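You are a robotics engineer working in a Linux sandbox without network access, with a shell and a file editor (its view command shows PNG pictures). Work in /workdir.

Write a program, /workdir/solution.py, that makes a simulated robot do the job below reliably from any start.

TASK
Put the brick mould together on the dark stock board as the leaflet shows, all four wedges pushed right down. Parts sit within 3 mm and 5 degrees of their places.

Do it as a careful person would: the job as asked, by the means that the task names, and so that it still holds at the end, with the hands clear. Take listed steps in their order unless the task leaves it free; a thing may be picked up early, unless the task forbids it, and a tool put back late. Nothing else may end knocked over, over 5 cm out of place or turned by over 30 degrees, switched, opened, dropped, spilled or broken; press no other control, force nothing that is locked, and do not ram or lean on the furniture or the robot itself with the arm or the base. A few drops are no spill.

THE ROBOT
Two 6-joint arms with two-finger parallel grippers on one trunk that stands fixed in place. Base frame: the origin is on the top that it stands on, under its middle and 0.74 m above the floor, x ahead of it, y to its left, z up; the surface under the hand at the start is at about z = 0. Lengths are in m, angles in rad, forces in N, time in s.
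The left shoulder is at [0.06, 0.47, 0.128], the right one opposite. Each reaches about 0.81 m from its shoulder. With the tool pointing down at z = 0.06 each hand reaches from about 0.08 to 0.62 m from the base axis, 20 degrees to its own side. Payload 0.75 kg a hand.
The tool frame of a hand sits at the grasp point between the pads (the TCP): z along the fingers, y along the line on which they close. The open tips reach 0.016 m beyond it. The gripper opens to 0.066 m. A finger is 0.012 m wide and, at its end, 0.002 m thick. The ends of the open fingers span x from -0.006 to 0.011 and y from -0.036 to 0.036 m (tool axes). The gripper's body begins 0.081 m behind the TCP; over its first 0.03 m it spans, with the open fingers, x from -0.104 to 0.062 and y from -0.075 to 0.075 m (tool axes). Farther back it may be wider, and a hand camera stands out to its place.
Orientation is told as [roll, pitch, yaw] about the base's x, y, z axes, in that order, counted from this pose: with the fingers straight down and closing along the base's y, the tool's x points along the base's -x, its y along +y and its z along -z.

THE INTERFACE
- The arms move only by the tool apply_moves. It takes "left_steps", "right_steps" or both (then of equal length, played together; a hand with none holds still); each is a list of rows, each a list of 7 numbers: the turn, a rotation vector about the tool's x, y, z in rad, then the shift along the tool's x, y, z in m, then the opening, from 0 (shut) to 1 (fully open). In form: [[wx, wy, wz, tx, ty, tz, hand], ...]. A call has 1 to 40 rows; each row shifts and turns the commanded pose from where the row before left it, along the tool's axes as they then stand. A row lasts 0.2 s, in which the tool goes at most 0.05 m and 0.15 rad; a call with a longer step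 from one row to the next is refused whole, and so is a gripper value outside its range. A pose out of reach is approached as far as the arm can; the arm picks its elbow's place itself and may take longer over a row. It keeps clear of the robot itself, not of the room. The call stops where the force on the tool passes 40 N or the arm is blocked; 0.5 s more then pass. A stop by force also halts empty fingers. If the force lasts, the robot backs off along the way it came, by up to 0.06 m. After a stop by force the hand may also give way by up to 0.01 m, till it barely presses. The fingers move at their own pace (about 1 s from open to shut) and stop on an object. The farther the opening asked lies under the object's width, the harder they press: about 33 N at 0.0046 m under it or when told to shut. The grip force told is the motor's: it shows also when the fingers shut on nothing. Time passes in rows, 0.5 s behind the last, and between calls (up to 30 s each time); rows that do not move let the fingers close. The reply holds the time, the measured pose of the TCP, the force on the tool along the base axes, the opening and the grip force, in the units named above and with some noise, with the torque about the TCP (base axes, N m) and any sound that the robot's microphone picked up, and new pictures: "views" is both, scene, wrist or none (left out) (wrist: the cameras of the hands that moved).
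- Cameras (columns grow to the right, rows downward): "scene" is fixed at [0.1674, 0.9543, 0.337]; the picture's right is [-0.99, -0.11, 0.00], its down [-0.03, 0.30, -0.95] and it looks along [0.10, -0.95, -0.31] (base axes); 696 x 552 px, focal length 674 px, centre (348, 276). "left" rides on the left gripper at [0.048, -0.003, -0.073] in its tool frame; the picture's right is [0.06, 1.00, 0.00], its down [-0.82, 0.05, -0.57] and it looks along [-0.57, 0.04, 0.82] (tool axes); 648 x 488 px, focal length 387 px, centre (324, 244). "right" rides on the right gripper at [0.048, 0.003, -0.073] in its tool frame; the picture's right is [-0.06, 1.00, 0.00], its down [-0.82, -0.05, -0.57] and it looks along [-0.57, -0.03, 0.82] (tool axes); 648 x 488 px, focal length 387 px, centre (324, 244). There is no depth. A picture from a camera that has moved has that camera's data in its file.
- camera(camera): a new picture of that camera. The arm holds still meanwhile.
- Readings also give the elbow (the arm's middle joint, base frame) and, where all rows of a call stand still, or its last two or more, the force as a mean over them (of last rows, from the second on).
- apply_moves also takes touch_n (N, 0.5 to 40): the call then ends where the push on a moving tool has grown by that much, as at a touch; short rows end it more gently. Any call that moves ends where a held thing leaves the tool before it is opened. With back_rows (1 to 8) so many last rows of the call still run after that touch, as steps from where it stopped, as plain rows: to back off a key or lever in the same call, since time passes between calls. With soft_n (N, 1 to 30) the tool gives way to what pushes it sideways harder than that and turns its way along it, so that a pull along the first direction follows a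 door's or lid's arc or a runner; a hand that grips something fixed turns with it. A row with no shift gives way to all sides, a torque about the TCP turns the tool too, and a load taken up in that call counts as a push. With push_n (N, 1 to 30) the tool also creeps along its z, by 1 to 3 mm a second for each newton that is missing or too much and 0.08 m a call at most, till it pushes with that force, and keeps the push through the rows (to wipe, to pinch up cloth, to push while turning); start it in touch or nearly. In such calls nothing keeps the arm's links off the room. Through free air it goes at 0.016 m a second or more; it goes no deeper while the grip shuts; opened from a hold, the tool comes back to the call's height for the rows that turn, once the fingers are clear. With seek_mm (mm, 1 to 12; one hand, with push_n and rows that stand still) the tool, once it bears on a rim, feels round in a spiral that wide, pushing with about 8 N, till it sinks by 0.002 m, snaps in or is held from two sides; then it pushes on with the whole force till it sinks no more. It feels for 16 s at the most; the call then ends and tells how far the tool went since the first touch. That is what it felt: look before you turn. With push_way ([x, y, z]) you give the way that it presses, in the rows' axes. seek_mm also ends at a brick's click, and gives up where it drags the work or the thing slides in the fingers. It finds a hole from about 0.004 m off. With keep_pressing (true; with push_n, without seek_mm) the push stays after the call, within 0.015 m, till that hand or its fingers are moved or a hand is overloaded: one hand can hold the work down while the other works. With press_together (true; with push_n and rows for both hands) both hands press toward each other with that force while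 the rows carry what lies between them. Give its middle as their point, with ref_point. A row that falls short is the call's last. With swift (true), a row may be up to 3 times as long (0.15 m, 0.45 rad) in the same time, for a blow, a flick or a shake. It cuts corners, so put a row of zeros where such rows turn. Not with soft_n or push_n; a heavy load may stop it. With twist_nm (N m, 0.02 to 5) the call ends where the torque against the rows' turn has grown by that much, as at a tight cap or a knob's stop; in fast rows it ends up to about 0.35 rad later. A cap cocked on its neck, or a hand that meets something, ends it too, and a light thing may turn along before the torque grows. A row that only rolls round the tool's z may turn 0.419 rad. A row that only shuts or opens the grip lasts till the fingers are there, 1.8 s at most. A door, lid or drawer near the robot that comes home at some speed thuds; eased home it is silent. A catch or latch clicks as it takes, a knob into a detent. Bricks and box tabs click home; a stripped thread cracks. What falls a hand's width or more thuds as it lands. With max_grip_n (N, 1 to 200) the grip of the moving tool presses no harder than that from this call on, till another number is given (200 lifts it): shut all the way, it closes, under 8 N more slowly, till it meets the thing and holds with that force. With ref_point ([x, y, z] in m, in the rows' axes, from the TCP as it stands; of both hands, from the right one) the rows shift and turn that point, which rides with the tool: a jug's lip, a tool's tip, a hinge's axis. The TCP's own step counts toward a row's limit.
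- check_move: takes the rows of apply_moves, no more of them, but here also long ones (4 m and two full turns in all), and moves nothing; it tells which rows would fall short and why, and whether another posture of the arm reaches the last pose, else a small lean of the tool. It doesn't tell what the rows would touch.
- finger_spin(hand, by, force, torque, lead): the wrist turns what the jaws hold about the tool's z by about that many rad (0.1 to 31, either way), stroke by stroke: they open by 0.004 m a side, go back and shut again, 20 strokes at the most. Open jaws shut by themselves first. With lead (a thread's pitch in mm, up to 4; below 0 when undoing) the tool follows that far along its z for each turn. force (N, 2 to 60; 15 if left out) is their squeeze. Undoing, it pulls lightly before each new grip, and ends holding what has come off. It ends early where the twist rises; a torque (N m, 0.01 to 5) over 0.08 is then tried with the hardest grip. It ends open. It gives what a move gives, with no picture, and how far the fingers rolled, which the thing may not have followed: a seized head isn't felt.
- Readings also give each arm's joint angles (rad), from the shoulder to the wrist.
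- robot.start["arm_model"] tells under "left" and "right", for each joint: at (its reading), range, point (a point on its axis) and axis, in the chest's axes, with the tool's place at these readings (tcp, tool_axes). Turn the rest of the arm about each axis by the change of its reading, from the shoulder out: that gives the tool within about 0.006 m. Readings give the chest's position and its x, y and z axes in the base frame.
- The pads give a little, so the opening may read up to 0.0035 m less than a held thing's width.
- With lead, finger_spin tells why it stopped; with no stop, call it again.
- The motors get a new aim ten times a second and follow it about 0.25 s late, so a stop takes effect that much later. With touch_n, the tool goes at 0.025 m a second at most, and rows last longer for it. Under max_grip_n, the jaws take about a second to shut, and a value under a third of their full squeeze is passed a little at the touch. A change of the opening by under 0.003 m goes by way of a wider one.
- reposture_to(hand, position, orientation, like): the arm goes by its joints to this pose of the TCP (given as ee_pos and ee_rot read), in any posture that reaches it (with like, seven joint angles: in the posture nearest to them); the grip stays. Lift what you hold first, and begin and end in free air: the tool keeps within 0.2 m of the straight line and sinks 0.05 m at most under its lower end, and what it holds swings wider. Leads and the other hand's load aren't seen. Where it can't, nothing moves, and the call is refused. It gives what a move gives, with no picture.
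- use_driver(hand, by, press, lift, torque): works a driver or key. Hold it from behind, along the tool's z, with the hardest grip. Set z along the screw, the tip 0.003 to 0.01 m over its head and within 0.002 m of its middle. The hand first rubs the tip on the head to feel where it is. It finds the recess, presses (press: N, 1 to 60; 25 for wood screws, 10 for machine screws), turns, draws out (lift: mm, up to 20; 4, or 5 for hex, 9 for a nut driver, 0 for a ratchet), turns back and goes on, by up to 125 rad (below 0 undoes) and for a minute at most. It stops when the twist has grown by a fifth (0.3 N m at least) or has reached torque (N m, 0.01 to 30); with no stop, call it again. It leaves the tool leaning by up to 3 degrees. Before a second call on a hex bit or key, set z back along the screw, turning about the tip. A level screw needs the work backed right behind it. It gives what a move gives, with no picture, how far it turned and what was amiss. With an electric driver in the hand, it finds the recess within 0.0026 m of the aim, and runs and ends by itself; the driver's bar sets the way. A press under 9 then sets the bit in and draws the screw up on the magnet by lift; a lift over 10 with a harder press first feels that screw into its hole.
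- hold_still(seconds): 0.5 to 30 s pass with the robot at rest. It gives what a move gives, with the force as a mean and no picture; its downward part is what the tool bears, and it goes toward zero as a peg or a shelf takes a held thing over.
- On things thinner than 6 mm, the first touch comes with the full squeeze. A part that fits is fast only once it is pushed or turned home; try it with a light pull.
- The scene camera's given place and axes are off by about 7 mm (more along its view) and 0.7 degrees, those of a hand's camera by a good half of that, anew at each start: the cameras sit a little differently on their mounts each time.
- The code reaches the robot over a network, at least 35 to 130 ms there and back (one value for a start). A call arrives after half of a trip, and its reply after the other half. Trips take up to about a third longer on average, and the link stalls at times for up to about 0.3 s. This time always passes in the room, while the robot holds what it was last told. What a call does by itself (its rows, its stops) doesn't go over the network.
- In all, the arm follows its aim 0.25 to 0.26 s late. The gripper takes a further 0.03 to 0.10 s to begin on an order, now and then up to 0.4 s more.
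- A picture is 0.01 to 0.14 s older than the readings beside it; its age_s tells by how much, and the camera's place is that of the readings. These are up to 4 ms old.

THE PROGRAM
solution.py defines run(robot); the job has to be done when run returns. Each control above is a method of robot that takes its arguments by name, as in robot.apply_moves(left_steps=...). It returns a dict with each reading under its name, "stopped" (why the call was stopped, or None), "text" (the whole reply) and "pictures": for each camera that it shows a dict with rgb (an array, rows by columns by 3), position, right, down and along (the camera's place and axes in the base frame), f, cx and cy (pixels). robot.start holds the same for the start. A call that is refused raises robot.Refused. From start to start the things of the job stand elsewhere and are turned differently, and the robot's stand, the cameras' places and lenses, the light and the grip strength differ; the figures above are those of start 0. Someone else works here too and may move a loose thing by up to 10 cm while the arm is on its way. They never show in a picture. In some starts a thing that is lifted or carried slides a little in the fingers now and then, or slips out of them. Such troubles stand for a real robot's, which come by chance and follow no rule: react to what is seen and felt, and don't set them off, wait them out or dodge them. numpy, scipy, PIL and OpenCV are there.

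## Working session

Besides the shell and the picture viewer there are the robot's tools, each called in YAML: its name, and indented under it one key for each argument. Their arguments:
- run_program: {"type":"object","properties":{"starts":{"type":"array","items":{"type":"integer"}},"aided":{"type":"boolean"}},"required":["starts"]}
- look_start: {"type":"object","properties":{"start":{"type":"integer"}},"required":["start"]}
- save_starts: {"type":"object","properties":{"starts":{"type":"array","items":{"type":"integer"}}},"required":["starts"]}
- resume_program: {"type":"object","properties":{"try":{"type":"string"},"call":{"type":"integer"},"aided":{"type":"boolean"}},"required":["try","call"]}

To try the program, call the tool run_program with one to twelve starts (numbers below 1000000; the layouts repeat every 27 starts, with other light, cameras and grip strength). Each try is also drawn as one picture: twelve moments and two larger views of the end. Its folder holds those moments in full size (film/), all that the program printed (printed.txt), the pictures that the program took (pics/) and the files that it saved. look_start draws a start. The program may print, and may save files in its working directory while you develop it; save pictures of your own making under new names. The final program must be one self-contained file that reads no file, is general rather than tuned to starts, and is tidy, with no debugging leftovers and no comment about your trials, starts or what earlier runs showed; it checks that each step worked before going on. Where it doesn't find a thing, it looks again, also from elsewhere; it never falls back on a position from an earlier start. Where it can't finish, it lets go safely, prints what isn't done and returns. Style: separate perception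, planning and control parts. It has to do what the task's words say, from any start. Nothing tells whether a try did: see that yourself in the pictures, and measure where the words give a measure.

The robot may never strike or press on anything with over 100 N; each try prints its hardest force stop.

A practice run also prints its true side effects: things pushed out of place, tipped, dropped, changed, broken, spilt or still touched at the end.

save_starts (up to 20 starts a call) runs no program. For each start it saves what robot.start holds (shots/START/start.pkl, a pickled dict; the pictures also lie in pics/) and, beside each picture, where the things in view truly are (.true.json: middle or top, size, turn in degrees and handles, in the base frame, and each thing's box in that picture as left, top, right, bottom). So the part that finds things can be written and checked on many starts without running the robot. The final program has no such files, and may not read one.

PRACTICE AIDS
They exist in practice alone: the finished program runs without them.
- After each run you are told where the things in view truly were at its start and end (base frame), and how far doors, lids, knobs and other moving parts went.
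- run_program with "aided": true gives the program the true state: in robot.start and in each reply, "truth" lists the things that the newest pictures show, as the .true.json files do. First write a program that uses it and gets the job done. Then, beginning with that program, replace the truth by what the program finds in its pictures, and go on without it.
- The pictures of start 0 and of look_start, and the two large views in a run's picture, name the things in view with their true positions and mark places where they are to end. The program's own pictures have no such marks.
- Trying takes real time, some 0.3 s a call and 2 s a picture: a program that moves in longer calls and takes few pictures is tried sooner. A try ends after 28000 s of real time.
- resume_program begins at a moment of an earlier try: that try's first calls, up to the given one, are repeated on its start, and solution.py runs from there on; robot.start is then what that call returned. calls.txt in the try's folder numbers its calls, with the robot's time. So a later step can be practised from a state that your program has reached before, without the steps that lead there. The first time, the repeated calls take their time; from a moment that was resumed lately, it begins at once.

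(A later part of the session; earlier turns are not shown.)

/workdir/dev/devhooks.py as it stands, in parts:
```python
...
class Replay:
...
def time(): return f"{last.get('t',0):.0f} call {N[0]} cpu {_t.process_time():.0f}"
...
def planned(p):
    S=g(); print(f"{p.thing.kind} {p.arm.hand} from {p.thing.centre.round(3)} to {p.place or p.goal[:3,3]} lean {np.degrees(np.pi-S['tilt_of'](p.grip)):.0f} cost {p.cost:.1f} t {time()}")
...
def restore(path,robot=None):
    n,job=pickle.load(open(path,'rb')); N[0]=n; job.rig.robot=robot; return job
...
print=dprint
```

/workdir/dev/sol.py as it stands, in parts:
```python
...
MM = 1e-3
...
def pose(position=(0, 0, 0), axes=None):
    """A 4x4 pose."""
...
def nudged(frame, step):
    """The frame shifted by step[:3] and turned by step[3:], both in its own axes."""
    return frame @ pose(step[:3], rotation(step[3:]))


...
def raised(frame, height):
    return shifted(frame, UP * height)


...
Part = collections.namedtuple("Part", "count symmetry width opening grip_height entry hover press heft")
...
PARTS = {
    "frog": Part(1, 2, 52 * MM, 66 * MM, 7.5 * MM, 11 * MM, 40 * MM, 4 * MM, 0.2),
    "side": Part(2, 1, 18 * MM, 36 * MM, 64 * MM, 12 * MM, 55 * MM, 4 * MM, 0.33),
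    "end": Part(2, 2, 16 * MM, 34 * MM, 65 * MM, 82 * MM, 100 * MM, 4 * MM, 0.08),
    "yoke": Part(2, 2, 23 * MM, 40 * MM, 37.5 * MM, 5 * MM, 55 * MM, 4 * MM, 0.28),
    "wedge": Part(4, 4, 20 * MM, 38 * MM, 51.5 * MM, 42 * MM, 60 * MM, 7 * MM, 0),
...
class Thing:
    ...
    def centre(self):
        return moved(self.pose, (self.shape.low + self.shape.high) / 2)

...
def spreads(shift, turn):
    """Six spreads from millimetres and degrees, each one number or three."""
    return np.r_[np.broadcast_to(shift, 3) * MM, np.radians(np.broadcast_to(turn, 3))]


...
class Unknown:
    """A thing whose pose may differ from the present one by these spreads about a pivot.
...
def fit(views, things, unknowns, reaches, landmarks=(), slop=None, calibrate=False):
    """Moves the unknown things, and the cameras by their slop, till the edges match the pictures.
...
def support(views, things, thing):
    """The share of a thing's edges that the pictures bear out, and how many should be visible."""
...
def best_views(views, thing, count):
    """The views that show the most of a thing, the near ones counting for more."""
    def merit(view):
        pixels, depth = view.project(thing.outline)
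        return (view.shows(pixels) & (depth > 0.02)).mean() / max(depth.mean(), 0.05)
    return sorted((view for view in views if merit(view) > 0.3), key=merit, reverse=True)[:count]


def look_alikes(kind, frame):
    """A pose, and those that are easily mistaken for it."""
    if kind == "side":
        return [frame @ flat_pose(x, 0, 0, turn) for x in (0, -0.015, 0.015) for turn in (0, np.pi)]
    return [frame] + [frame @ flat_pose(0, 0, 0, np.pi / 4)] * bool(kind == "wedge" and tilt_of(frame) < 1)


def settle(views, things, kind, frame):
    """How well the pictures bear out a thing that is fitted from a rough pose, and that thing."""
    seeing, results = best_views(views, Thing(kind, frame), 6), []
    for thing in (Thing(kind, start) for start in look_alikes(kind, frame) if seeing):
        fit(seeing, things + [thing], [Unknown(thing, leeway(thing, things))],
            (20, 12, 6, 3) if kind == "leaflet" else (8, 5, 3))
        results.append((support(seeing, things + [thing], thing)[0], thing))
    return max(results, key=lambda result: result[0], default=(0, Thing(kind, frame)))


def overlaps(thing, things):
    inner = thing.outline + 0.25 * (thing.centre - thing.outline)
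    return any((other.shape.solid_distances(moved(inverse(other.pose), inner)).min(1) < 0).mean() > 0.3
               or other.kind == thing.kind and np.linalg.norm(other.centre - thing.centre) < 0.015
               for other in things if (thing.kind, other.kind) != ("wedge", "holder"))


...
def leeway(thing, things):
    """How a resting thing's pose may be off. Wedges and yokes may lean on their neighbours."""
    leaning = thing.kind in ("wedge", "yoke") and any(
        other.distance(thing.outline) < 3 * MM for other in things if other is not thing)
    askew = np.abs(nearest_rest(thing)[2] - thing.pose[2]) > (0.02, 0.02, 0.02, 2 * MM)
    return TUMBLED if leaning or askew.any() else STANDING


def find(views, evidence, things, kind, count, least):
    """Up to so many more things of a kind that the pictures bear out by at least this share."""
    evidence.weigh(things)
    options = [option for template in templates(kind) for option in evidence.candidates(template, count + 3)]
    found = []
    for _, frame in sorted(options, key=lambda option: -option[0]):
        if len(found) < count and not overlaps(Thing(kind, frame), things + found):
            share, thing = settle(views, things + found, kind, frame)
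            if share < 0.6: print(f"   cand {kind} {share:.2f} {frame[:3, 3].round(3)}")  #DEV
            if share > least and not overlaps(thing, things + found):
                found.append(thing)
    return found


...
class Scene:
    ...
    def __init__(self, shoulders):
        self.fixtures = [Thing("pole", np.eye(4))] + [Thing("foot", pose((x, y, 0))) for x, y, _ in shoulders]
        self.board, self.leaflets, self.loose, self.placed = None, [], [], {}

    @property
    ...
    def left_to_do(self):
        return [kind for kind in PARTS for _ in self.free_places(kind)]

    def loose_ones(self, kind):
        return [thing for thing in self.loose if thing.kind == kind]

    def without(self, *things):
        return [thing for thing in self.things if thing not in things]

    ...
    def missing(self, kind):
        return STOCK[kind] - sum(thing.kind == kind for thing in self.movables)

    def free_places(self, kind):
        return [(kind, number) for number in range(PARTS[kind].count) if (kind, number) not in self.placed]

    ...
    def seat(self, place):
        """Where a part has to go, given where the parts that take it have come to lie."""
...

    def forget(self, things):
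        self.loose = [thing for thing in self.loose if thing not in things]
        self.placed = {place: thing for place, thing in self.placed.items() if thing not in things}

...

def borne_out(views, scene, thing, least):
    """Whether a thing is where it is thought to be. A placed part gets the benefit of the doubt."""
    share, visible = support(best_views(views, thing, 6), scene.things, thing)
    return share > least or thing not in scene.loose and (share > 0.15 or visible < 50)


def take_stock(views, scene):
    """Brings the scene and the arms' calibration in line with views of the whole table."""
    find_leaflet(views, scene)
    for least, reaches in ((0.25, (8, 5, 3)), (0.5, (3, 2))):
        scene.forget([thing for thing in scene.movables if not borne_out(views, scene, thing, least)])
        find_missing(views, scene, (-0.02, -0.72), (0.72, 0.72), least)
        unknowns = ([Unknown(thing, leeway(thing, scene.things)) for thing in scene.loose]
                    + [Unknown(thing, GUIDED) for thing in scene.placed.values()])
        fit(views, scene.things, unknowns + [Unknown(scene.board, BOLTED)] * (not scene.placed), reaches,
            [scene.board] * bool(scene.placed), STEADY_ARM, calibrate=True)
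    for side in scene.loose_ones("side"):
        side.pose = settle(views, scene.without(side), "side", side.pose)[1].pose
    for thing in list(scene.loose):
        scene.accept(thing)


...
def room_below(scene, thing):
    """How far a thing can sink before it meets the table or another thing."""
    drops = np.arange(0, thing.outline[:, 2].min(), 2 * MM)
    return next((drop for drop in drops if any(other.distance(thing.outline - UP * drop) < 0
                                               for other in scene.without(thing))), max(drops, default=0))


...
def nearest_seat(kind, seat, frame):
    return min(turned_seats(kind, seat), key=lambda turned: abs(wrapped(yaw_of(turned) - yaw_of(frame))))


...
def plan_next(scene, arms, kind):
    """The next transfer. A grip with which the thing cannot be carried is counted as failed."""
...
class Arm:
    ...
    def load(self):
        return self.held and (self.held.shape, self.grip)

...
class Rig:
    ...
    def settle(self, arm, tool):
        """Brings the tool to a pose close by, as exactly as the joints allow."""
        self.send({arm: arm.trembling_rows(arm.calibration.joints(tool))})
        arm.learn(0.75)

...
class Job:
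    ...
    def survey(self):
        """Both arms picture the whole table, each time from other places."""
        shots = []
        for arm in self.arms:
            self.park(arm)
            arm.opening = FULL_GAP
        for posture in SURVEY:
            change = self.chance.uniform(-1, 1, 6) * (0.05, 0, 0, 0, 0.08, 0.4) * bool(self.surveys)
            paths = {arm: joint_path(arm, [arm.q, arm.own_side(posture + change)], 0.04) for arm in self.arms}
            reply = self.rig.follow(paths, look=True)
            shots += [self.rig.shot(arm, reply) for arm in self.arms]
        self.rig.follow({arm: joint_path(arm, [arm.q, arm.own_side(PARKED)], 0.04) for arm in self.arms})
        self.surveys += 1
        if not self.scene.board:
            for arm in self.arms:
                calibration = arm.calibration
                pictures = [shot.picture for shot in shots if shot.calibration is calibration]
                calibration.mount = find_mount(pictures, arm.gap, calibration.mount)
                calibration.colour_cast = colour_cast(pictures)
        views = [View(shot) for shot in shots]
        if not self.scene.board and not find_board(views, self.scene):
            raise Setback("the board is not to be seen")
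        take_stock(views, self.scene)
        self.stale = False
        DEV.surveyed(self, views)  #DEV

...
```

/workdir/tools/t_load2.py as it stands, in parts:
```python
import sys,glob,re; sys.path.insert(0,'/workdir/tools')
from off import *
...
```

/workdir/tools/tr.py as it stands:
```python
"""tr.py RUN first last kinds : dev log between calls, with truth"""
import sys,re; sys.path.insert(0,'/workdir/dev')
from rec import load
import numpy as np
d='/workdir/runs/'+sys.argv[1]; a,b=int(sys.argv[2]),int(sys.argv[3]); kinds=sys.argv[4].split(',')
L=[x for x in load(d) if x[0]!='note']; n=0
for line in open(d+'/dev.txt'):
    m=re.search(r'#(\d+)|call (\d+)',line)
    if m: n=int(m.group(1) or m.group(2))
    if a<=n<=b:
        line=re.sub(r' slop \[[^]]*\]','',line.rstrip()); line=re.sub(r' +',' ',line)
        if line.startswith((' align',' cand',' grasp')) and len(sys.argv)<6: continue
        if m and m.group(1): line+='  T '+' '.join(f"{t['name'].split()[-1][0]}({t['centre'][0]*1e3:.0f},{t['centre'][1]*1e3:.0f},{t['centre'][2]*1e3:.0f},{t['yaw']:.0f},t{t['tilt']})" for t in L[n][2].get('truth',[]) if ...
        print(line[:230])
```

```bash
cd /workdir && cat src/m1a_solids.py src/m2b_hand.py src/m2a_linkage.py
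```

```text
TABLE, WOOD, GREY, RED, BLUE, YELLOW, VAGUE = range(7)


class Shape:
    """A body of convex solids, each given as (corners in millimetres, colour).

    A VAGUE solid hides and obstructs like any other, but its edges are not looked for.
    """

    def __init__(self, solids):
        self.colours = np.array([colour for _, colour in solids])
        self.corners = np.vstack([corners for corners, _ in solids]) * MM
        self.low, self.high = self.corners.min(0), self.corners.max(0)
        hulls = [self._hull(corners * MM) for corners, _ in solids]
        self.planes = np.tile([0.0, 0.0, 0.0, -1.0], (len(hulls), max(len(p) for p, _ in hulls), 1))
        samples = []
        for solid, (planes, edges) in enumerate(hulls):
            self.planes[solid, :len(planes)] = planes
            for first, last, faces in edges:
                length = np.linalg.norm(last - first)
                if length > 2.5 * MM:
                    count = max(1, round(min(length / (2 * MM), 10 + length / (4 * MM))))
                    samples += [np.r_[first + (last - first) * (k + 0.5) / count,
                                      (last - first) / length, length / count, solid, faces]
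                                for k in range(count)]
        samples = np.array(samples)
        self.edge_points, self.edge_ways = samples[:, :3], samples[:, 3:6]
        self.edge_steps, self.edge_owners = samples[:, 6], samples[:, 7:].astype(int)
        self.outline = spread_out(np.vstack([self.corners, self.edge_points]), 12 * MM)

    @staticmethod
    def _hull(corners):
        planes = []
        for plane in ConvexHull(corners).equations:
            if not any(np.abs(plane - known).max() < 1e-6 for known in planes):
                planes.append(plane)
        planes = np.array(planes)
        on = np.abs(corners @ planes[:, :3].T + planes[:, 3]) < 1e-7
        edges = []
        for a, b in itertools.combinations(range(len(planes)), 2):
            shared = corners[on[:, a] & on[:, b]]
            if len(shared) >= 2:
                along = shared @ np.cross(planes[a, :3], planes[b, :3])
                edges.append((shared[along.argmin()], shared[along.argmax()], (a, b)))
        return planes, edges

    def cast(self, origin, rays):
        """For each ray, how far along it the body is first met, on which solid and which face."""
        depth = np.full(len(rays), np.inf)
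        solid, face = np.zeros((2, len(rays)), int)
        with np.errstate(all="ignore"):
            a, b = (self.low - origin) / rays, (self.high - origin) / rays
            near = np.nonzero(np.maximum(np.minimum(a, b).max(1), 0) <= np.maximum(a, b).min(1))[0]
            if len(near):
                slope = np.tensordot(rays[near], self.planes[..., :3], (1, 2))
                reach = -(self.planes[..., :3] @ origin + self.planes[..., 3]) / slope
                entries = np.where(slope < 0, reach, -np.inf)
                entry = entries.max(2)
                entry[(entry > np.where(slope >= 0, reach, np.inf).min(2)) | (entry <= 0)] = np.inf
                first, rows = entry.argmin(1), np.arange(len(near))
                depth[near], solid[near] = entry[rows, first], first
                face[near] = entries[rows, first].argmax(1)
        return depth, solid, face

    def solid_distances(self, points):
        """A lower bound of each point's distance from each solid; negative inside."""
        return (np.tensordot(points, self.planes[..., :3], (1, 2)) + self.planes[..., 3]).max(2)

    def distance(self, points, far=0.06):
        """The least distance of the points from the body, at most far."""
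        near = points[np.maximum(self.low - points, points - self.high).max(1) < far]
        return min(far, self.solid_distances(near).min()) if len(near) else far


def spread_out(points, spacing):
    """A subset of the points, earlier ones first, no two of them closer than the spacing."""
    kept = []
    while len(points):
        kept.append(points[0])
        points = points[np.linalg.norm(points - points[0], axis=1) > spacing]
    return np.array(kept)


def loft(*levels):
    """The corners of rectangles (z, x, y); x and y are each a range or a half width."""
    def ends(extent):
        return extent if isinstance(extent, tuple) else (-extent, extent)
    return np.array([(a, b, z) for z, x, y in levels for a in ends(x) for b in ends(y)], float)


def box(x, y, z):
    return loft((z[0], x, y), (z[1], x, y))


def prism(sides, centre, *rings):
    angles = np.arange(sides) * 2 * np.pi / sides
    return np.array([(centre[0] + radius * np.cos(a), centre[1] + radius * np.sin(a), z)
                     for z, radius in rings for a in angles])


def mirrored(corners, colour, xs=(1, -1), ys=(1,)):
    return [(corners * [x, y, 1], colour) for x in xs for y in ys]


def board_solids():
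    cleat = loft((20, (73.3, 84), (60, 120)), (28, (73.3, 84), (60, 120)),
                 (31, (75.5, 84), (60, 120)))
    stop = loft((20, (51.5, 75.5), (176, 186)), (28, (51.5, 75.5), (176, 186)),
                (31, (51.5, 75.5), (178.1, 186)))
    return [(box(99.4, 189.4, (0, 20)), WOOD),
            (loft((20, 54, 114), (30, 54, 114), (32, 52.8, 112.8)), GREY),
            *mirrored(cleat, WOOD, ys=(1, -1)), *mirrored(stop, WOOD, ys=(1, -1)),
            *mirrored(prism(6, (90.2, 30), (20, 5.75), (24.5, 5.75)), GREY, ys=(1, -1)),
            *mirrored(prism(6, (0, 50), (32, 4), (42, 2.5)), VAGUE, xs=(1,), ys=(1, -1))]


def side_solids():
    """The grooves are in the face towards +y."""
    solids = [*mirrored(box((146, 175), 9, (0, 77.5)), WOOD),
              *mirrored(box((171.2, 175), 9, (77.5, 82)), WOOD)]
    for z, flare, colour in (((0, 80.5), 0, WOOD), ((80.5, 82), 1.15, GREY)):
        solids += [(box(146, (-9, 3.05), z), colour),
                   (loft((z[0], 114.6, (3.05, 9)), (z[1], 114.6 - flare, (3.05, 9))), colour),
                   *mirrored(loft((z[0], (131.6, 146), (3.05, 9)),
                                  (z[1], (131.6 + flare, 146), (3.05, 9))), colour)]
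    return solids


def yoke_solids():
    plate = (30.5, 36.2)
    return [(box(73.5, 11.5, plate), BLUE), (box(40, 11.5, (36.2, 43)), BLUE),
            *mirrored(box((73.5, 85.6), (6.3, 11.5), plate), BLUE, ys=(1, -1)),
            *mirrored(box((85.6, 91.5), 11.5, plate), BLUE),
            *mirrored(box((86, 91.5), 11.5, (0, 30.5)), BLUE)]


SHAPES = {
    "board": Shape(board_solids()),
    "frog": Shape([(loft((0, 80, 26), (11, 80, 26), (20, 70, 16)), RED),
                   *mirrored(box((40.8, 59.2), 9.2, (19, 20.05)), YELLOW)]),
    "side": Shape(side_solids()),
    "end": Shape([(loft((0, 58, 6.5), (2, 60, 8), (80.65, 60, 8)), WOOD),
                  (box(60, 8, (80.65, 82)), GREY)]),
    "yoke": Shape(yoke_solids()),
    "wedge": Shape([(loft((42.2, 10, 10), (60, 10, 10), (62, 8.2, 8.2)), YELLOW),
                    (loft((0, 2.8, 2.8), (25, 5.6, 5.6), (42.2, 5.85, 5.85)), WOOD)]),
    "holder": Shape([(box(49.5, 22, (0, 48)), WOOD)]),
    "leaflet": Shape([(loft((0, 96, 210), (264, (42, 44), 210)), GREY)]),
    "foot": Shape([(prism(8, (0, 0), (0, 108), (22, 108)), VAGUE),
                   (prism(8, (0, 0), (22, 82), (170, 82)), VAGUE)]),
    "pole": Shape([(prism(8, (0, 0), (0, 62), (70, 62)), VAGUE),
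                   (loft((70, 32, 32), (600, (-150, -90), 32)), VAGUE)]),
}
FULL_GAP = 66 * MM
PAD = np.array([2.9, 0, 12.5]) * MM

# One finger in the tool's axes, in millimetres, with y counted outwards from its pad.
FINGER_TIP = [(-2.0, 0, 16.4), (7.74, 0.12, 16.7), (7.6, 1.73, 17.4)]
FINGER_OUTLINE = [(FINGER_TIP[0], (-22.55, 5.76, -40), np.linspace(0.04, 0.98, 30)),
                  (FINGER_TIP[1], FINGER_TIP[0], np.linspace(0.15, 0.85, 8)),
                  ((14.24, 15.55, -15), FINGER_TIP[2], np.linspace(0.25, 0.96, 20)),
                  (FINGER_TIP[2], FINGER_TIP[1], np.array([0.4, 0.6]))]
FINGER_HULLS = [[*FINGER_TIP, (18.3, 24.1, -35), (-33.5, 8.8, -70), (0, 45, -60)],
                [(21.5, 5, -39.5), (21.5, 26, -38.5), (15, 38, -41), (-33.5, 8.8, -70), (0, 45, -60)]]
FINGER_CARRIAGE = [(28, 19, -38.5), (28, 80, -38.5), (-33, 19, -70), (-33, 80, -70)]
BODY_HULLS = [loft((-81, (-104, 62), 75), (-111, (-130, 65), 75), (-200, (-130, 65), 75)),
              box((30, 75), 25, (-100, -60))]


def on_fingers(corners, gap):
    """Points of one finger, in the tool's axes on each of the two."""
    points = np.array(corners) * MM + (0, gap / 2, 0)
    return [points, points * (1, -1, 1)]


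def finger_hulls(gap):
    return [points for corners in FINGER_HULLS for points in on_fingers(corners, gap)]


@functools.cache
def hand_shape(gap_mm):
    return Shape([(corners, VAGUE) for corners in
                  [points / MM for points in finger_hulls(gap_mm * MM)] + BODY_HULLS])
class Linkage:
    """One arm's joints: waist, shoulder, elbow, forearm roll, wrist bend, tool roll.

    The limits keep the elbow well bent, as a nearly straight arm follows its commands badly.
    """

    LOW = np.array([-2.9, -1.5, 0.48, -1.6, 0.3, -3.0])
    HIGH = np.array([2.9, 1.36, 2.6, 1.6, 2.17, 3.0])

    def __init__(self, model, chest):
        points = np.array(model["point"]) + chest
        self.shoulder = points[1]
        self.upper = np.linalg.norm(points[3] - points[1])
        self.fore = np.linalg.norm(points[5] - points[3])
        self.hand = np.linalg.norm(np.array(model["tcp"]) + chest - points[5])

    def chain(self, q):
        """The tool's pose, the elbow's place and the wrist's place."""
        arm = rotation((0, 0, q[0])) @ rotation((0, q[1], 0))
        elbow = self.shoulder + arm[:, 2] * self.upper
        arm = arm @ rotation((0, q[2], 0))
        wrist = elbow + arm[:, 2] * self.fore
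        axes = arm @ rotation((0, 0, q[3])) @ rotation((0, q[4], 0)) @ rotation((0, 0, q[5]))
        return pose(wrist + axes[:, 2] * self.hand, axes), elbow, wrist

    def tool(self, q):
        return self.chain(q)[0]

    def joints(self, tool):
        """The elbow-up posture for a tool pose; a stretched arm where that is out of reach."""
        span = tool[:3, 3] - tool[:3, 2] * self.hand - self.shoulder
        cosine = (span @ span - self.upper ** 2 - self.fore ** 2) / (2 * self.upper * self.fore)
        elbow = np.arccos(np.clip(cosine, -1, 1))
        waist = np.arctan2(span[1], span[0])
        shoulder = (np.arctan2(np.hypot(span[0], span[1]), span[2])
                    - np.arctan2(self.fore * np.sin(elbow), self.upper + self.fore * np.cos(elbow)))
        rest = rotation((0, -shoulder - elbow, 0)) @ rotation((0, 0, -waist)) @ tool[:3, :3]
        return np.array([waist, shoulder, elbow, np.arctan2(rest[1, 2], rest[0, 2]),
                         np.arccos(np.clip(rest[2, 2], -1, 1)), np.arctan2(rest[2, 1], -rest[2, 0])])

    def slack(self, q):
        """How far the posture is from the nearest joint limit; below zero it is beyond one."""
        outwards = self.upper * np.sin(q[1]) + self.fore * np.sin(q[1] + q[2])
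        return min((q - self.LOW).min(), (self.HIGH - q).min(), 5 * (outwards - 0.11))

    def bones(self, q):
        """Points along the upper arm and the forearm."""
        _, elbow, wrist = self.chain(q)
        return np.vstack([np.linspace(self.shoulder, elbow, 7)[2:], np.linspace(elbow, wrist, 7)[1:]])
```

```bash
cd /workdir && export OMP_NUM_THREADS=1 OPENBLAS_NUM_THREADS=1 && python3 tools/tr.py 022_start30 185 215 yoke x | cut -c1-230; echo; python3 tools/tr.py 020_start75 255 285 wedge,yoke,end x | cut -c1-200; cat dev/rec.py dev/devhooks.py
```

```text
 placed #192 0.86/0.92 moved [ 0.6 -0.4 0.8 2.5 3.4 -2.7]  T y(286,452,22,-98,t0)
yoke left from [0.286 0.457 0.021] to ('yoke', 0) lean 0 cost 1.1 t 504 call 192 cpu 95
 sight #195 0.98 moved [ 1.3 -2.2 -0. 0. -0.1 2.1]  T y(286,452,22,-98,t0)
 sight #197 0.98 moved [ 0.4 -0.1 0. 0. -0.2 0.1]  T y(286,452,22,-98,t0)
 grasp miss [-0.3 -0.2 0.4 -1.7 3.4 -3.2]
 STOP 202 stopped in row 8 (left hand): the held thing left the tool; the commanded pose is now the measured one
Setback: stopped in row 8 (left hand): the held thing left the tool; the commanded pose is now the measured one
survey 564 call 213 cpu 111 {} leaflet [array([0.71 , 0.182])] board [0.38 0.071]
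 holder(0.460,0.396,0.024) holder(0.461,-0.254,0.024) yoke(0.174,-0.326,0.021) wedge(0.533,0.356,0.031) wedge(0.550,-0.319,0.031) wedge(0.610,0.459,0.031) wedge(0.615,-0.160,0.031) yoke(0.285,0.454,0.021)
yoke left from [0.285 0.454 0.021] to ('yoke', 0) lean 10 cost 1.3 t 564 call 213 cpu 115
 sight #215 0.98 moved [ 0.7 0.1 -0. -0. -0.1 -0.4]  T y(284,452,22,-99,t0)

 placed #260 0.72 moved [ -2.6 1.3 4. -1. 96.3 -12.5]  T e(383,-7,61,-91,t0) y(387,30,81,91,t7) w(325,164,31,113,t0) w(353,256,31,-121,t0) e(379,-255,61,-92,t0) y(376,-294,86,90,t14)
Setback: the yoke is not right in its place
yoke right from [ 0.373 -0.287 0.092] to ('yoke', 1) lean 10 cost 0.8 t 696 call 260 cpu 78
 sight #262 0.80 moved [ -5.8 -3.8 -0. -76.6 62.6 -0.6]  T e(383,-7,61,-91,t0) y(387,30,81,91,t7) w(325,164,31,113,t0) w(353,256,31,-121,t0) e(379,-255,61,-92,t0) y(376,-294,86,90,t14)
 sight #264 0.87 moved [ 2.4 -4. -4.6 -116.7 -19.8 -2.3]  T e(383,-7,61,-91,t0) y(387,30,81,91,t7) w(325,164,31,113,t0) w(353,256,31,-121,t0) e(379,-255,61,-92,t0) y(376,-294,86,90,t14)
 grasp miss [ 0. -0.4 0.6 0.1 1.7 0.5]
 STOP 269 stopped in row 6 (right hand): the held thing left the tool; the commanded pose is now the measured one
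Setback: stopped in row 6 (right hand): the held thing left the tool; the commanded pose is now the measured one
survey 748 call 280 cpu 91 {'yoke': 1} leaflet [array([ 0.686, -0.165])] board [ 0.373 -0.128]
 holder(0.454,-0.453,0.024) yoke(0.381,0.031,0.080) wedge(0.526,-0.401,0.031) wedge(0.318,0.166,0.031) wedge(0.347,0.258,0.031) wedge(0.538,-0.444,0.031) holder(0.475,0.355,0.024)
yoke left from [0.381 0.031 0.08 ] to ('yoke', 0) lean 20 cost 2.8 t 748 call 280 cpu 93
 sight #282 0.95 moved [ -0.1 -1.1 -1.7 -32.1 -13.7 2.7]  T e(383,-7,61,-91,t0) y(388,30,81,91,t7) w(325,164,31,113,t0) w(353,256,31,-121,t0) e(379,-255,61,-92,t0) y(376,-294,85,90,t15)
 sight #284 0.95 moved [-0. 0.4 0.4 10.7 -0.3 -1.2]  T e(383,-7,61,-91,t0) y(388,30,81,91,t7) w(325,164,31,113,t0) w(353,256,31,-121,t0) e(379,-255,61,-92,t0) y(376,-294,85,90,t15)
 grasp miss [-0.2 2.6 -0.5 -3.4 1.2 1.3]
import pickle,time
class Recorder:
    def __init__(s,robot):
        s._r=robot; s.start=robot.start; s.Refused=robot.Refused; s._f=open('log.pkl','wb'); s._put(('start',{},robot.start))
    def _put(s,x): pickle.dump(x,s._f); s._f.flush()
    def note(s,tag,x): s._put(('note',tag,x))
    def __getattr__(s,n):
        def call(**k):
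            r=getattr(s._r,n)(**k); s._put((n,k,r)); return r
        return call
def load(path):
    out=[]
    with open(path if path.endswith('.pkl') else path+'/log.pkl','rb') as f:
        while True:
            try: out.append(pickle.load(f))
            except (EOFError,pickle.UnpicklingError): return out
import numpy as np,cv2,pickle,os,time as _t
from rec import Recorder
np.set_printoptions(precision=3,suppress=True,linewidth=200)
G=None; last={}; N=[0,0]; OUT='.'; DRAW=True
def g():
    if G is not None: return G
    import sol; return vars(sol)
class Spy(Recorder):
    def __getattr__(s,n):
        f=Recorder.__getattr__(s,n)
        def call(**k):
            r=f(**k); N[0]+=1; last.update({a:b for a,b in r.items() if a!='pictures'})
            if r.get('stopped'): print('   STOP',N[0],r['stopped'])
            return r
        return call
class Replay:
    class Refused(Exception): pass
    def __init__(s,log): s.log=[x for x in log if x[0]!='note']; s.start=s.log[0][2]; s.i=0
    def __getattr__(s,n):
        def call(**k):
            s.i+=1
            if s.i>=len(s.log): raise SystemExit('log ends')
            r=s.log[s.i][2]; N[0]+=1; last.update({a:b for a,b in r.items() if a!='pictures'})
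            if r.get('stopped'): print('   STOP',N[0],r['stopped'])
            return r
        return call
def wrap(robot):
    N[:]=0,0; last.clear()
    return robot if isinstance(robot,Replay) else Spy(robot)
def time(): return f"{last.get('t',0):.0f} call {N[0]} cpu {_t.process_time():.0f}"
def force(arm): return np.array(last[arm.hand+'_ft_force'])
def draw(v,things,sc=1,wanted=None):
    im=np.clip(v.rgb[:,:,::-1]*np.where(v.hidden[...,None],.6,1),0,255).astype(np.uint8)
    im=cv2.resize(im,None,fx=sc,fy=sc,interpolation=cv2.INTER_CUBIC if sc>1 else cv2.INTER_AREA).copy()
    if things:
        e=g()['Edges'](v,things,wanted or things); off,w=e.search(3)
        for u,o,ww in zip(e.pixels,off,w):
            cv2.circle(im,tuple(((u+.5)*sc*4-2).round().astype(int)),3,(0,255,0) if ww>.1 and abs(o)<1.2 else (0,255,255) if ww>.1 else (255,0,255),-1,cv2.LINE_AA,2)
    return im
def surveyed(job,views):
    S=g(); sc=job.scene
    print('survey',time(),{k:sc.missing(k) for k in S['STOCK'] if sc.missing(k)},'leaflet',[t.pose[:2,3] for t in sc.leaflets],'board',sc.board.pose[:2,3])
    print('  ',' '.join(f"{t.kind}({t.centre[0]:.3f},{t.centre[1]:.3f},{t.centre[2]:.3f})" for t in sc.loose))
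    if DRAW:
        ims=[draw(v,sc.things,.6) for v in views]; ims+=[ims[0]*0]*(-len(ims)%4)
        cv2.imwrite(f'{OUT}/v{N[0]:03d}_survey.jpg',np.vstack([np.hstack(ims[i:i+4]) for i in range(0,len(ims),4)]))
def saw(job,tag,arm,views,thing,before):
    if not isinstance(views,list): views=[views]
    S=g(); d=S['difference'](before,thing.pose)*1e3; view=views[0]; shares=[S['support']([v],job.scene.things,thing)[0] for v in views]
    print(f"   {tag} #{N[0]} {'/'.join(f'{s:.2f}' for s in shares)} moved {d.round(1)} slop {np.concatenate([v.slop*1e3 for v in views]).round(1)}"+(f" grip {(S['difference'](S['inverse'](arm.grip)@S['pose'](S['PAD']),S['inverse'](thing.pose)@view.tool@S['pose'](S['PAD']))*1e3).round(1)}" if tag=='held' else ''))
    if DRAW:
        im=np.hstack([draw(v,job.scene.things) for v in views]); cv2.putText(im,f'{N[0]} {tag} {thing.kind} {shares[0]:.2f}',(5,478),0,.7,(255,255,255),2); cv2.imwrite(f'{OUT}/v{N[0]:03d}_{tag}.jpg',im)
def planned(p):
    S=g(); print(f"{p.thing.kind} {p.arm.hand} from {p.thing.centre.round(3)} to {p.place or p.goal[:3,3]} lean {np.degrees(np.pi-S['tilt_of'](p.grip)):.0f} cost {p.cost:.1f} t {time()}")
def make(name): return object.__new__(g()[name])
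def maketuple(name,vals): return g()[name](*vals)
def shape(key): return g()['SHAPES'][key]
def nothing(): return None
class P(pickle.Pickler):
    def reducer_override(s,o):
        S=g(); c=type(o); n=c.__name__
        if isinstance(o,(Spy,Replay)): return nothing,()
        if n=='Shape': return shape,([k for k,v in S['SHAPES'].items() if v is o][0],)
        if S.get(n) is c and n not in ('Rotation',):
            if isinstance(o,tuple): return maketuple,(n,tuple(o))
            return make,(n,),o.__dict__
        return NotImplemented
def checkpoint(job):
    with open(f'{OUT}/ck{N[0]:03d}.pkl','wb') as f: P(f).dump((N[0],job))
def restore(path,robot=None):
    n,job=pickle.load(open(path,'rb')); N[0]=n; job.rig.robot=robot; return job
def run(robot):
    robot=wrap(robot); S=g()
    if robot.start.get('t',0)>1 and os.path.exists('/workdir/dev/resume.py'):
        ns=dict(S,robot=robot,restore=lambda p:restore('/workdir/runs/'+p,robot),print=print); exec(open('/workdir/dev/resume.py').read(),ns)
    else: S['Job'](robot).run()
    print('end',time())
import builtins
LOUD=False
def dprint(*a):
    s=' '.join(map(str,a))
    if LOUD: builtins.print(s); return
    with open(f'{OUT}/dev.txt','a') as f: f.write(s+'\n')
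    if s.startswith(('Not done','Done','Setback')): builtins.print(s,f'[{N[0]}]')
print=dprint
```

```bash
cd /workdir && cat tools/replay.py tools/ed.py tools/build.py && cat dev/resume.py; ls runs/023_start75/ck*
```

```text
import sys,os; sys.path.insert(0,'/workdir/dev')
import sol,devhooks as DEV
from rec import load
DEV.LOUD=True; DEV.OUT='/workdir/out/replay'; os.makedirs(DEV.OUT,exist_ok=True); os.system('rm -f /workdir/out/replay/*')
sol.run(DEV.Replay(load(sys.argv[1])))
def sub(path,*pairs):
    path='/workdir/src/'+path
    import glob; path=glob.glob(path+'*')[0]; s=open(path).read()
    for a,b in zip(pairs[::2],pairs[1::2]):
        assert a in s,(path,a); s=s.replace(a,b)
    open(path,'w').write(s)
def cut(path,a,b,new):
    import glob; path=glob.glob('/workdir/src/'+path+'*')[0]
    s=open(path).read(); i=s.index(a); j=s.index(b,i) if b else len(s); open(path,'w').write(s[:i]+new+s[j:])
import glob,sys,re
src='\n\n'.join(open(f).read().rstrip('\n')+'\n' for f in sorted(glob.glob('/workdir/src/m*.py')))
open('/workdir/dev/sol.py','w').write(src+'\n\nimport devhooks as DEV\n')
final=''.join(l for l in src.splitlines(True) if not l.rstrip().endswith('#DEV'))
open('/workdir/dev/final.py','w').write(final)
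if 'final' in sys.argv: open('/workdir/solution.py','w').write(final)
if 'dev' in sys.argv: open('/workdir/solution.py','w').write(src+'\n\nimport sys; sys.path.insert(0,"/workdir/dev"); import devhooks as DEV; DEV.S=sys.modules.get(__name__) or type("M",(),{})(); DEV.G=globals(); print=DEV.dprint\n')
print(final.count('\n'),'lines')
runs/023_start75/ck000.pkl
runs/023_start75/ck008.pkl
runs/023_start75/ck013.pkl
runs/023_start75/ck022.pkl
runs/023_start75/ck035.pkl
runs/023_start75/ck045.pkl
runs/023_start75/ck059.pkl
runs/023_start75/ck070.pkl
runs/023_start75/ck093.pkl
runs/023_start75/ck106.pkl
runs/023_start75/ck117.pkl
runs/023_start75/ck131.pkl
runs/023_start75/ck149.pkl
runs/023_start75/ck163.pkl
runs/023_start75/ck178.pkl
runs/023_start75/ck191.pkl
runs/023_start75/ck200.pkl
runs/023_start75/ck214.pkl
runs/023_start75/ck223.pkl
runs/023_start75/ck232.pkl
runs/023_start75/ck240.pkl
runs/023_start75/ck248.pkl
runs/023_start75/ck256.pkl
runs/023_start75/ck264.pkl
runs/023_start75/ck272.pkl
runs/023_start75/ck280.pkl
runs/023_start75/ck288.pkl
runs/023_start75/ck296.pkl
runs/023_start75/ck304.pkl
runs/023_start75/ck312.pkl
runs/023_start75/ck320.pkl
runs/023_start75/ck328.pkl
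runs/023_start75/ck336.pklcat: dev/resume.py: No such file or directory
```

```bash
cd /workdir && python3 tools/build.py final && grep -n "DEV\|open(" solution.py; python3 -c "import ast;ast.parse(open('solution.py').read())"
```

```text
1913 lines
```

run_program:
  starts: [58,60]

```text
start 58: the program ran to its end; ended at 864 s after 333 calls; force stops 0; side effects: none; picture: runs/024_start58/film.png
truly, at the start (base frame, m): frog block middle [0.235, 0.007, 0.01], turned 102.0 degrees; mould side middle [0.378, 0.292, 0.041], turned 2.0 degrees; mould end middle [0.211, 0.378, 0.041], turned -118.0 degrees; steel yoke middle [0.313, 0.521, 0.022], turned -15.0 degrees; wedge middle [0.563, 0.365, 0.031], turned -2.0 degrees; wedge middle [0.357, 0.347, 0.031], turned 172.0 degrees; mould side middle [0.395, -0.171, 0.041], turned 178.0 degrees; mould end middle [0.182, -0.232, 0.041], turned -100.0 degrees; steel yoke middle [0.337, -0.401, 0.022], turned 62.0 degrees; wedge middle [0.386, -0.274, 0.031], turned -66.0 degrees; wedge middle [0.553, -0.256, 0.031], turned -70.0 degrees; wedge holder middle [0.46, -0.255, 0.024], turned -90.0 degrees; wedge holder middle [0.46, 0.395, 0.024], turned -90.0 degrees; leaflet middle [0.688, 0.099, 0.133], turned -91.0 degrees
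truly, at the end (base frame, m): frog block middle [0.38, 0.07, 0.042], turned 90.0 degrees; mould side middle [0.444, 0.069, 0.061], turned -90.0 degrees; mould end middle [0.379, 0.192, 0.061], turned -90.0 degrees; steel yoke middle [0.379, 0.228, 0.089], turned -90.0 degrees; wedge middle [0.458, 0.228, 0.092], turned 0.0 degrees; wedge middle [0.3, 0.227, 0.092], turned -180.0 degrees; mould side middle [0.316, 0.069, 0.061], turned 90.0 degrees; mould end middle [0.381, -0.054, 0.061], turned -91.0 degrees; steel yoke middle [0.38, -0.089, 0.089], turned 90.0 degrees; wedge middle [0.301, -0.088, 0.092], turned 0.0 degrees; wedge middle [0.459, -0.089, 0.092], turned 0.0 degrees; wedge holder middle [0.46, 0.395, 0.024], turned -90.0 degrees; wedge holder middle [0.46, -0.255, 0.024], turned -90.0 degrees
Setback: stopped in row 8 (left hand): the held thing left the tool; the commanded pose is now the measured one
Done: the mould is together.

start 60: the program ran to its end; ended at 762 s after 302 calls; force stops 0; side effects: none; picture: runs/024_start60/film.png
truly, at the start (base frame, m): frog block middle [0.197, 0.004, 0.01], turned -70.0 degrees; mould side middle [0.385, 0.205, 0.041], turned 0.0 degrees; mould end middle [0.182, 0.271, 0.041], turned -105.0 degrees; steel yoke middle [0.321, 0.38, 0.022], turned 7.0 degrees; wedge middle [0.418, 0.381, 0.031], turned -121.0 degrees; wedge middle [0.575, 0.271, 0.031], turned -68.0 degrees; mould side middle [0.373, -0.264, 0.041], turned 179.0 degrees; mould end middle [0.283, -0.324, 0.041], turned -73.0 degrees; steel yoke middle [0.141, -0.158, 0.022], turned -107.0 degrees; wedge middle [0.408, -0.325, 0.031], turned -14.0 degrees; wedge middle [0.407, -0.368, 0.031], turned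 164.0 degrees; wedge holder middle [0.46, -0.355, 0.024], turned -90.0 degrees; wedge holder middle [0.46, 0.295, 0.024], turned -90.0 degrees; leaflet middle [0.671, -0.08, 0.133], turned -93.0 degrees
truly, at the end (base frame, m): frog block middle [0.38, -0.03, 0.042], turned -90.0 degrees; mould side middle [0.317, -0.03, 0.061], turned 90.0 degrees; mould end middle [0.38, 0.092, 0.061], turned -90.0 degrees; steel yoke middle [0.381, 0.127, 0.089], turned -90.0 degrees; wedge middle [0.301, 0.128, 0.092], turned -180.0 degrees; wedge middle [0.46, 0.127, 0.092], turned -90.0 degrees; mould side middle [0.444, -0.03, 0.061], turned -90.0 degrees; mould end middle [0.38, -0.153, 0.061], turned -90.0 degrees; steel yoke middle [0.38, -0.189, 0.089], turned -90.0 degrees; wedge middle [0.302, -0.189, 0.092], turned 1.0 degrees; wedge middle [0.46, -0.188, 0.092], turned -180.0 degrees; wedge holder middle [0.46, -0.355, 0.024], turned -90.0 degrees; wedge holder middle [0.46, 0.295, 0.024], turned -90.0 degrees
Done: the mould is together.
```

```bash
cd /workdir && cp solution.py out/fallback_024.py && ls runs/024_start58 && cat runs/024_start58/printed.txt | head && ls runs/024_start58/pics | wc -l && ls runs/024_start58/pics | tr '\n' ' ' | cut -c1-1500; echo; awk '{printf "%s:%s ", $1,$2}' runs/024_start58/calls.txt | cut -c1-3500
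```

```text
calls.txt
film
film.png
pics
printed.txt
solution.py
Setback: stopped in row 8 (left hand): the held thing left the tool; the commanded pose is now the measured one
Done: the mould is together.
308
000_left.json 000_left.png 000_right.json 000_right.png 000_scene.json 000_scene.png 001_left.json 001_left.png 001_right.json 001_right.png 002_left.json 002_left.png 002_right.json 002_right.png 004_left.json 004_left.png 004_right.json 004_right.png 005_left.json 005_left.png 005_right.json 005_right.png 007_left.json 007_left.png 007_right.json 007_right.png 008_left.json 008_left.png 008_right.json 008_right.png 010_left.json 010_left.png 010_right.json 010_right.png 015_left.json 015_left.png 017_left.json 017_left.png 025_left.json 025_left.png 029_left.json 029_left.png 029_right.json 029_right.png 031_left.json 031_left.png 031_right.json 031_right.png 042_left.json 042_left.png 042_right.json 042_right.png 046_left.json 046_left.png 049_left.json 049_left.png 056_left.json 056_left.png 060_left.json 060_left.png 060_right.json 060_right.png 062_left.json 062_left.png 062_right.json 062_right.png 075_left.json 075_left.png 075_right.json 075_right.png 079_right.json 079_right.png 081_right.json 081_right.png 088_right.json 088_right.png 092_left.json 092_left.png 092_right.json 092_right.png 094_left.json 094_left.png 094_right.json 094_right.png 106_left.json 106_left.png 106_right.json 106_right.png 110_left.json 110_left.png 112_left.json 112_left.png 122_left.json 122_left.png 122_right.json 122_right.png 123_left.json 123_left.png 123_right.json 123_right.png 124_left.json 124_left.png 124_right.json 124_right.png 126_left.json 126_left.png 126_right.json 126_ri

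1:3.9 2:7.1 3:10.3 4:13.2 5:16.9 6:19.6 7:24.0 8:29.0 9:64.0 10:64.7 11:66.8 12:67.5 13:69.4 14:70.6 15:71.7 16:73.1 17:75.8 18:76.6 19:80.0 20:83.8 21:84.5 22:86.5 23:87.2 24:92.7 25:97.7 26:99.4 27:100.6 28:101.7 29:103.1 30:105.4 31:106.2 32:111.9 33:116.5 34:117.3 35:119.2 36:119.9 37:122.0 38:123.1 39:124.3 40:125.8 41:128.6 42:129.3 43:135.8 44:139.6 45:140.3 46:142.5 47:143.2 48:148.8 49:153.9 50:158.9 51:163.9 52:165.4 53:166.6 54:167.7 55:169.1 56:171.4 57:172.2 58:178.5 59:182.7 60:183.5 61:185.3 62:186.0 63:187.9 64:189.1 65:190.2 66:191.8 67:194.5 68:195.3 69:201.8 70:205.4 71:206.1 72:208.3 73:209.1 74:215.0 75:219.9 76:224.9 77:229.8 78:231.4 79:232.5 80:233.7 81:235.0 82:237.2 83:237.9 84:246.1 85:249.1 86:249.9 87:251.7 88:252.4 89:254.3 90:255.4 91:256.6 92:258.3 93:260.4 94:261.9 95:263.7 96:266.1 97:270.1 98:272.7 99:276.1 100:278.5 101:281.9 102:284.7 103:289.3 104:293.9 105:316.4 106:317.2 107:318.9 108:319.6 109:321.2 110:322.4 111:323.6 112:325.1 113:327.9 114:328.6 115:332.6 116:337.6 117:338.4 118:340.4 119:341.1 120:346.7 121:351.7 122:356.6 123:358.4 124:359.1 125:361.4 126:362.9 127:364.5 128:366.1 129:367.7 130:369.0 131:370.2 132:371.5 133:373.7 134:374.4 135:379.3 136:384.7 137:385.4 138:387.1 139:387.8 140:389.5 141:390.6 142:391.8 143:393.1 144:395.9 145:396.6 146:400.7 147:404.5 148:405.3 149:407.2 150:407.9 151:413.4 152:418.4 153:423.4 154:428.3 155:430.1 156:430.8 157:432.9 158:434.7 159:436.2 160:437.8 161:439.3 162:440.7 163:441.8 164:443.2 165:445.3 166:446.1 167:456.9 168:463.2 169:464.0 170:465.6 171:466.4 172:468.2 173:469.4 174:470.5 175:472.0 176:474.8 177:475.5 178:481.1 179:486.4 180:487.1 181:489.4 182:490.1 183:495.8 184:500.7 185:505.7 186:510.6 187:512.4 188:513.5 189:514.9 190:517.2 191:518.0 192:523.0 193:527.6 194:528.4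 195:530.1 196:530.8 197:532.5 198:533.6 199:534.9 200:536.4 201:539.3 202:540.0 203:544.8 204:548.7 205:549.4 206:551.9 207:552.6 208:558.3 209:563.3 210:568.3 211:570.0 212:574.6 213:575.7 214:577.1 215:579.4 216:580.2 217:594.3 218:597.7 219:598.4 220:600.1 221:600.9 222:602.5 223:603.7 224:604.8 225:606.6 226:609.3 227:610.1 228:613.2 229:618.4 230:619.2 231:621.5 232:622.3 233:628.1 234:633.0 235:634.8 236:635.5 237:637.8 238:639.3 239:640.9 240:642.0 241:643.4 242:645.7 243:646.4 244:655.6 245:659.6 246:660.4 247:662.2 248:663.0 249:664.9 250:666.0 251:667.2 252:668.7 253:671.5 254:672.2 255:677.3 256:681.2 257:681.9 258:684.0 259:684.7 260:690.3 261:692.1 262:692.8 263:695.0 264:696.6 265:698.1 266:699.3 267:700.6 268:703.0 269:703.8 270:714.8 271:719.2 272:720.0 273:721.6 274:722.4 275:724.2 276:725.4 277:726.5 278:728.1 279:730.8 280:731.6 281:734.9 282:735.7 283:737.0 284:737.8 285:742.9 286:747.9 287:749.4 288:750.1 289:751.9 290:753.6 291:755.4 292:756.5 293:757.9 294:760.2 295:761.0 296:765.5 297:769.3 298:770.1 299:771.7 300:772.5 301:774.4 302:775.5 303:776.7 304:778.2 305:781.0 306:781.7 307:786.9 308:790.7 309:791.4 310:793.6 311:794.4 312:800.5 313:805.5 314:810.5 315:812.4 316:813.2 317:815.6 318:817.2 319:818.7 320:819.9 321:821.2 322:823.4 323:824.1 324:829.3 325:833.9 326:838.1 327:841.5 328:844.7 329:846.9 330:851.5 331:854.3 332:858.3 333:863.5 
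```

View /workdir/runs/024_start58/film.png

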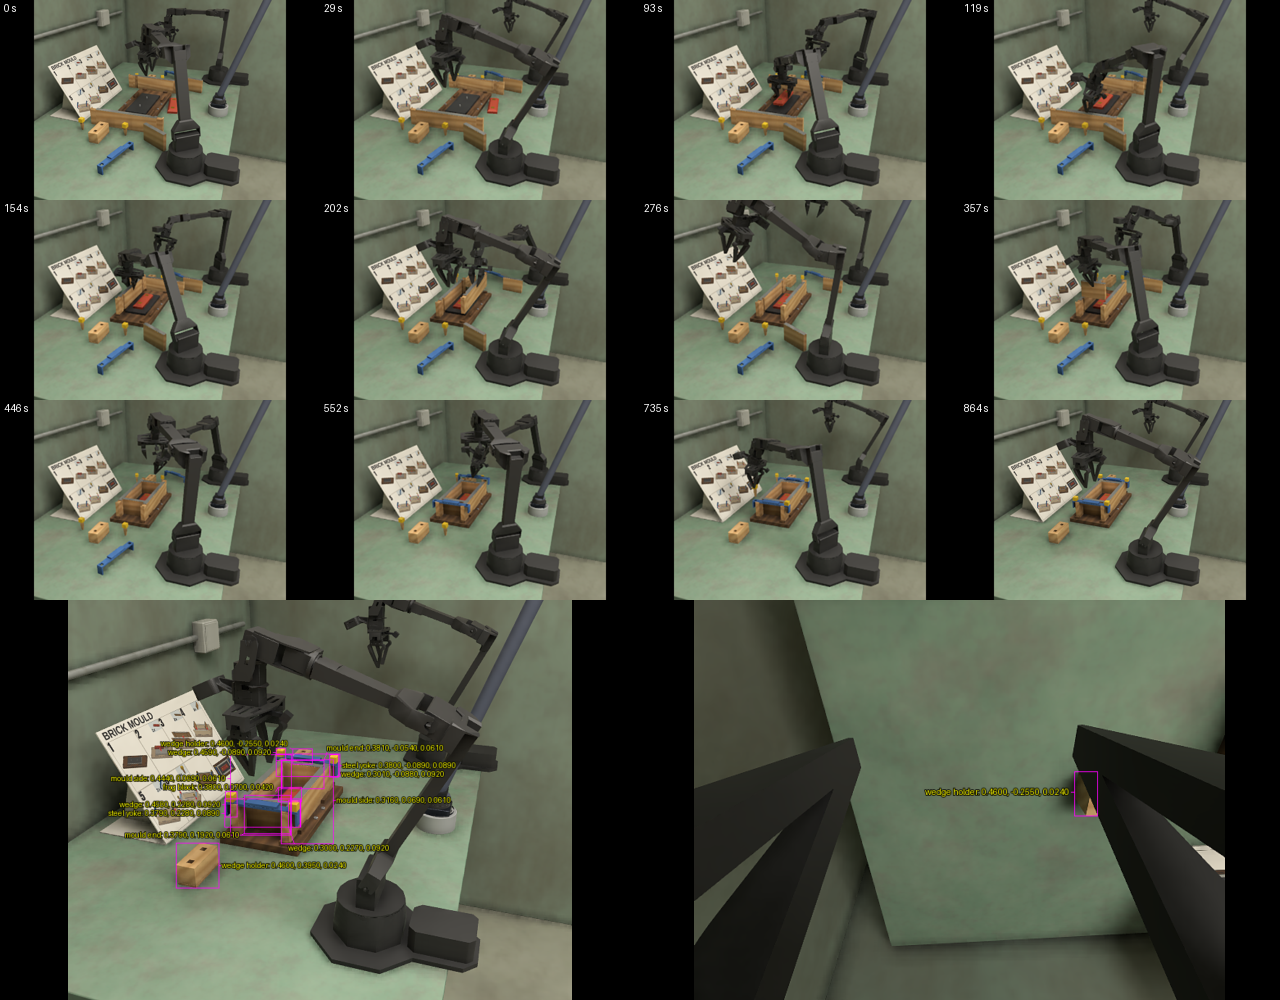

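```bash
cd /workdir && export OMP_NUM_THREADS=1 OPENBLAS_NUM_THREADS=1 && rm -rf out/src_024 && cp -r src out/src_024 && python3 - <<'E'
import sys; sys.path.insert(0,'/workdir/tools'); from ed import *
sub('m1b','"frog": Part(1, 2, 52 * MM, 66 * MM, 7.5 * MM','"frog": Part(1, 2, 52 * MM, 66 * MM, 6.5 * MM','40 * MM, 37.5 * MM','40 * MM, 33 * MM')
cut('m3d','def settle(','def overlaps(','''def settle(views, things, kind, starts, reaches=(8, 5, 3)):
    """The best fit of a thing from these rough poses: how well the pictures bear it out, and the thing."""
    seeing, results = best_views(views, Thing(kind, starts[0]), 6), []
    for thing in (Thing(kind, start) for start in starts if seeing):
        fit(seeing, things + [thing], [Unknown(thing, leeway(thing, things))], reaches)
        results.append((support(seeing, things + [thing], thing)[0], thing))
    return max(results, key=lambda result: result[0], default=(0, Thing(kind, starts[0])))


''')
sub('m3d','''            share, thing = settle(views, things + found, kind, frame)
''','''            share, thing = settle(views, things + found, kind, look_alikes(kind, frame),
                                  (20, 12, 6, 3) if kind == "leaflet" else (8, 5, 3))
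''')
sub('m3e','''settle(views, scene.without(side), "side", side.pose)[1].pose''','''settle(views, scene.without(side), "side", look_alikes("side", side.pose))[1].pose''',
'''        self.board, self.leaflets, self.loose, self.placed = None, [], [], {}
''','''        self.board, self.leaflets, self.loose, self.placed, self.lost = None, [], [], {}, []
''',
'''    def forget(self, things):
''','''    def forget(self, things):
        self.lost += [thing for thing in things if thing.kind in PARTS]
''',
'''def borne_out(''','''def find_dropped(views, scene, chance):
    """Looks for each lost part about where it would have come down, however it may lie there."""
    for lost in reversed(scene.lost):
        if scene.missing(lost.kind):
            below = raised(lost.pose, -room_below(scene, lost))
            seats = [nearest_seat(lost.kind, scene.seat(place), below) for place in scene.free_places(lost.kind)]
            starts = [below] + [seat for seat in seats if np.linalg.norm((seat - below)[:2, 3]) < 0.05]
            starts += [nudged(below, chance.normal(size=6) * spreads(15, 12)) for _ in range(16)]
            share, thing = settle(views, scene.things, lost.kind, starts, (24, 16, 10, 6, 4, 3))
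            print(f"   dropped? {lost.kind} {share:.2f} {thing.centre.round(3)}")  #DEV
            if share > 0.55 and not overlaps(thing, scene.things):
                scene.loose.append(thing)
    scene.lost = [lost for lost in scene.lost if scene.missing(lost.kind)][-4:]


def borne_out(''',
'def take_stock(views, scene):','def take_stock(views, scene, chance):',
'''    for side in scene.loose_ones("side"):
''','''    find_dropped(views, scene, chance)
    for side in scene.loose_ones("side"):
''')
sub('m6','take_stock(views, self.scene)','take_stock(views, self.scene, self.chance)')
E
python3 tools/build.py dev && cat > tools/t_drop.py <<'E'
"""t_drop.py RUN ckheld cksurvey : re-run a survey after a drop"""
import sys,os,time; sys.path.insert(0,'/workdir/dev')
import sol,devhooks as DEV,numpy as np
from rec import load
DEV.LOUD=True; DEV.OUT='/workdir/out/replay'; os.makedirs(DEV.OUT,exist_ok=True)
d='/workdir/runs/'+sys.argv[1]; log=load(d); R=DEV.Replay(log)
a=DEV.restore(f'{d}/ck{int(sys.argv[2]):03d}.pkl'); held=[x.held for x in a.arms if x.held][0]
job=DEV.restore(f'{d}/ck{int(sys.argv[3]):03d}.pkl',R); R.i=int(sys.argv[3]); job.scene.lost=[held]; print(held.kind,held.centre)
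t=time.time(); job.survey(); print(time.time()-t, job.scene.left_to_do)
print([(t['name'],t['centre'],t['yaw'],t['tilt']) for t in R.log[R.i-1][2]['truth'] if held.kind in t['name']])
print(job.scene.board.pose[:3,3]); p=sol.plan_next(job.scene,job.arms,job.scene.left_to_do[0]); DEV.planned(p) if p.arm else print('none')
E
python3 tools/t_drop.py 023_start75 214 223
```

```text
1929 lines
yoke [0.374 0.028 0.135]
   dropped? yoke 0.88 [0.371 0.025 0.091]
survey 698 call 232 cpu 32 {} leaflet [array([ 0.674, -0.17 ])] board [ 0.373 -0.128]
   holder(0.453,-0.453,0.024) holder(0.453,0.197,0.024) wedge(0.525,-0.401,0.031) wedge(0.346,0.258,0.031) wedge(0.318,0.166,0.031) wedge(0.537,-0.445,0.031) yoke(0.371,0.025,0.091)
30.79116916656494 ['yoke', 'wedge', 'wedge', 'wedge', 'wedge']
[('steel yoke', [0.378, 0.024, 0.091], 90.0, 14), ('steel yoke', [0.378, -0.288, 0.089], 90.0, 0)]
[ 0.373 -0.128 -0.   ]
yoke left from [0.371 0.025 0.091] to ('yoke', 0) lean 20 cost 2.4 t 698 call 232 cpu 35
```

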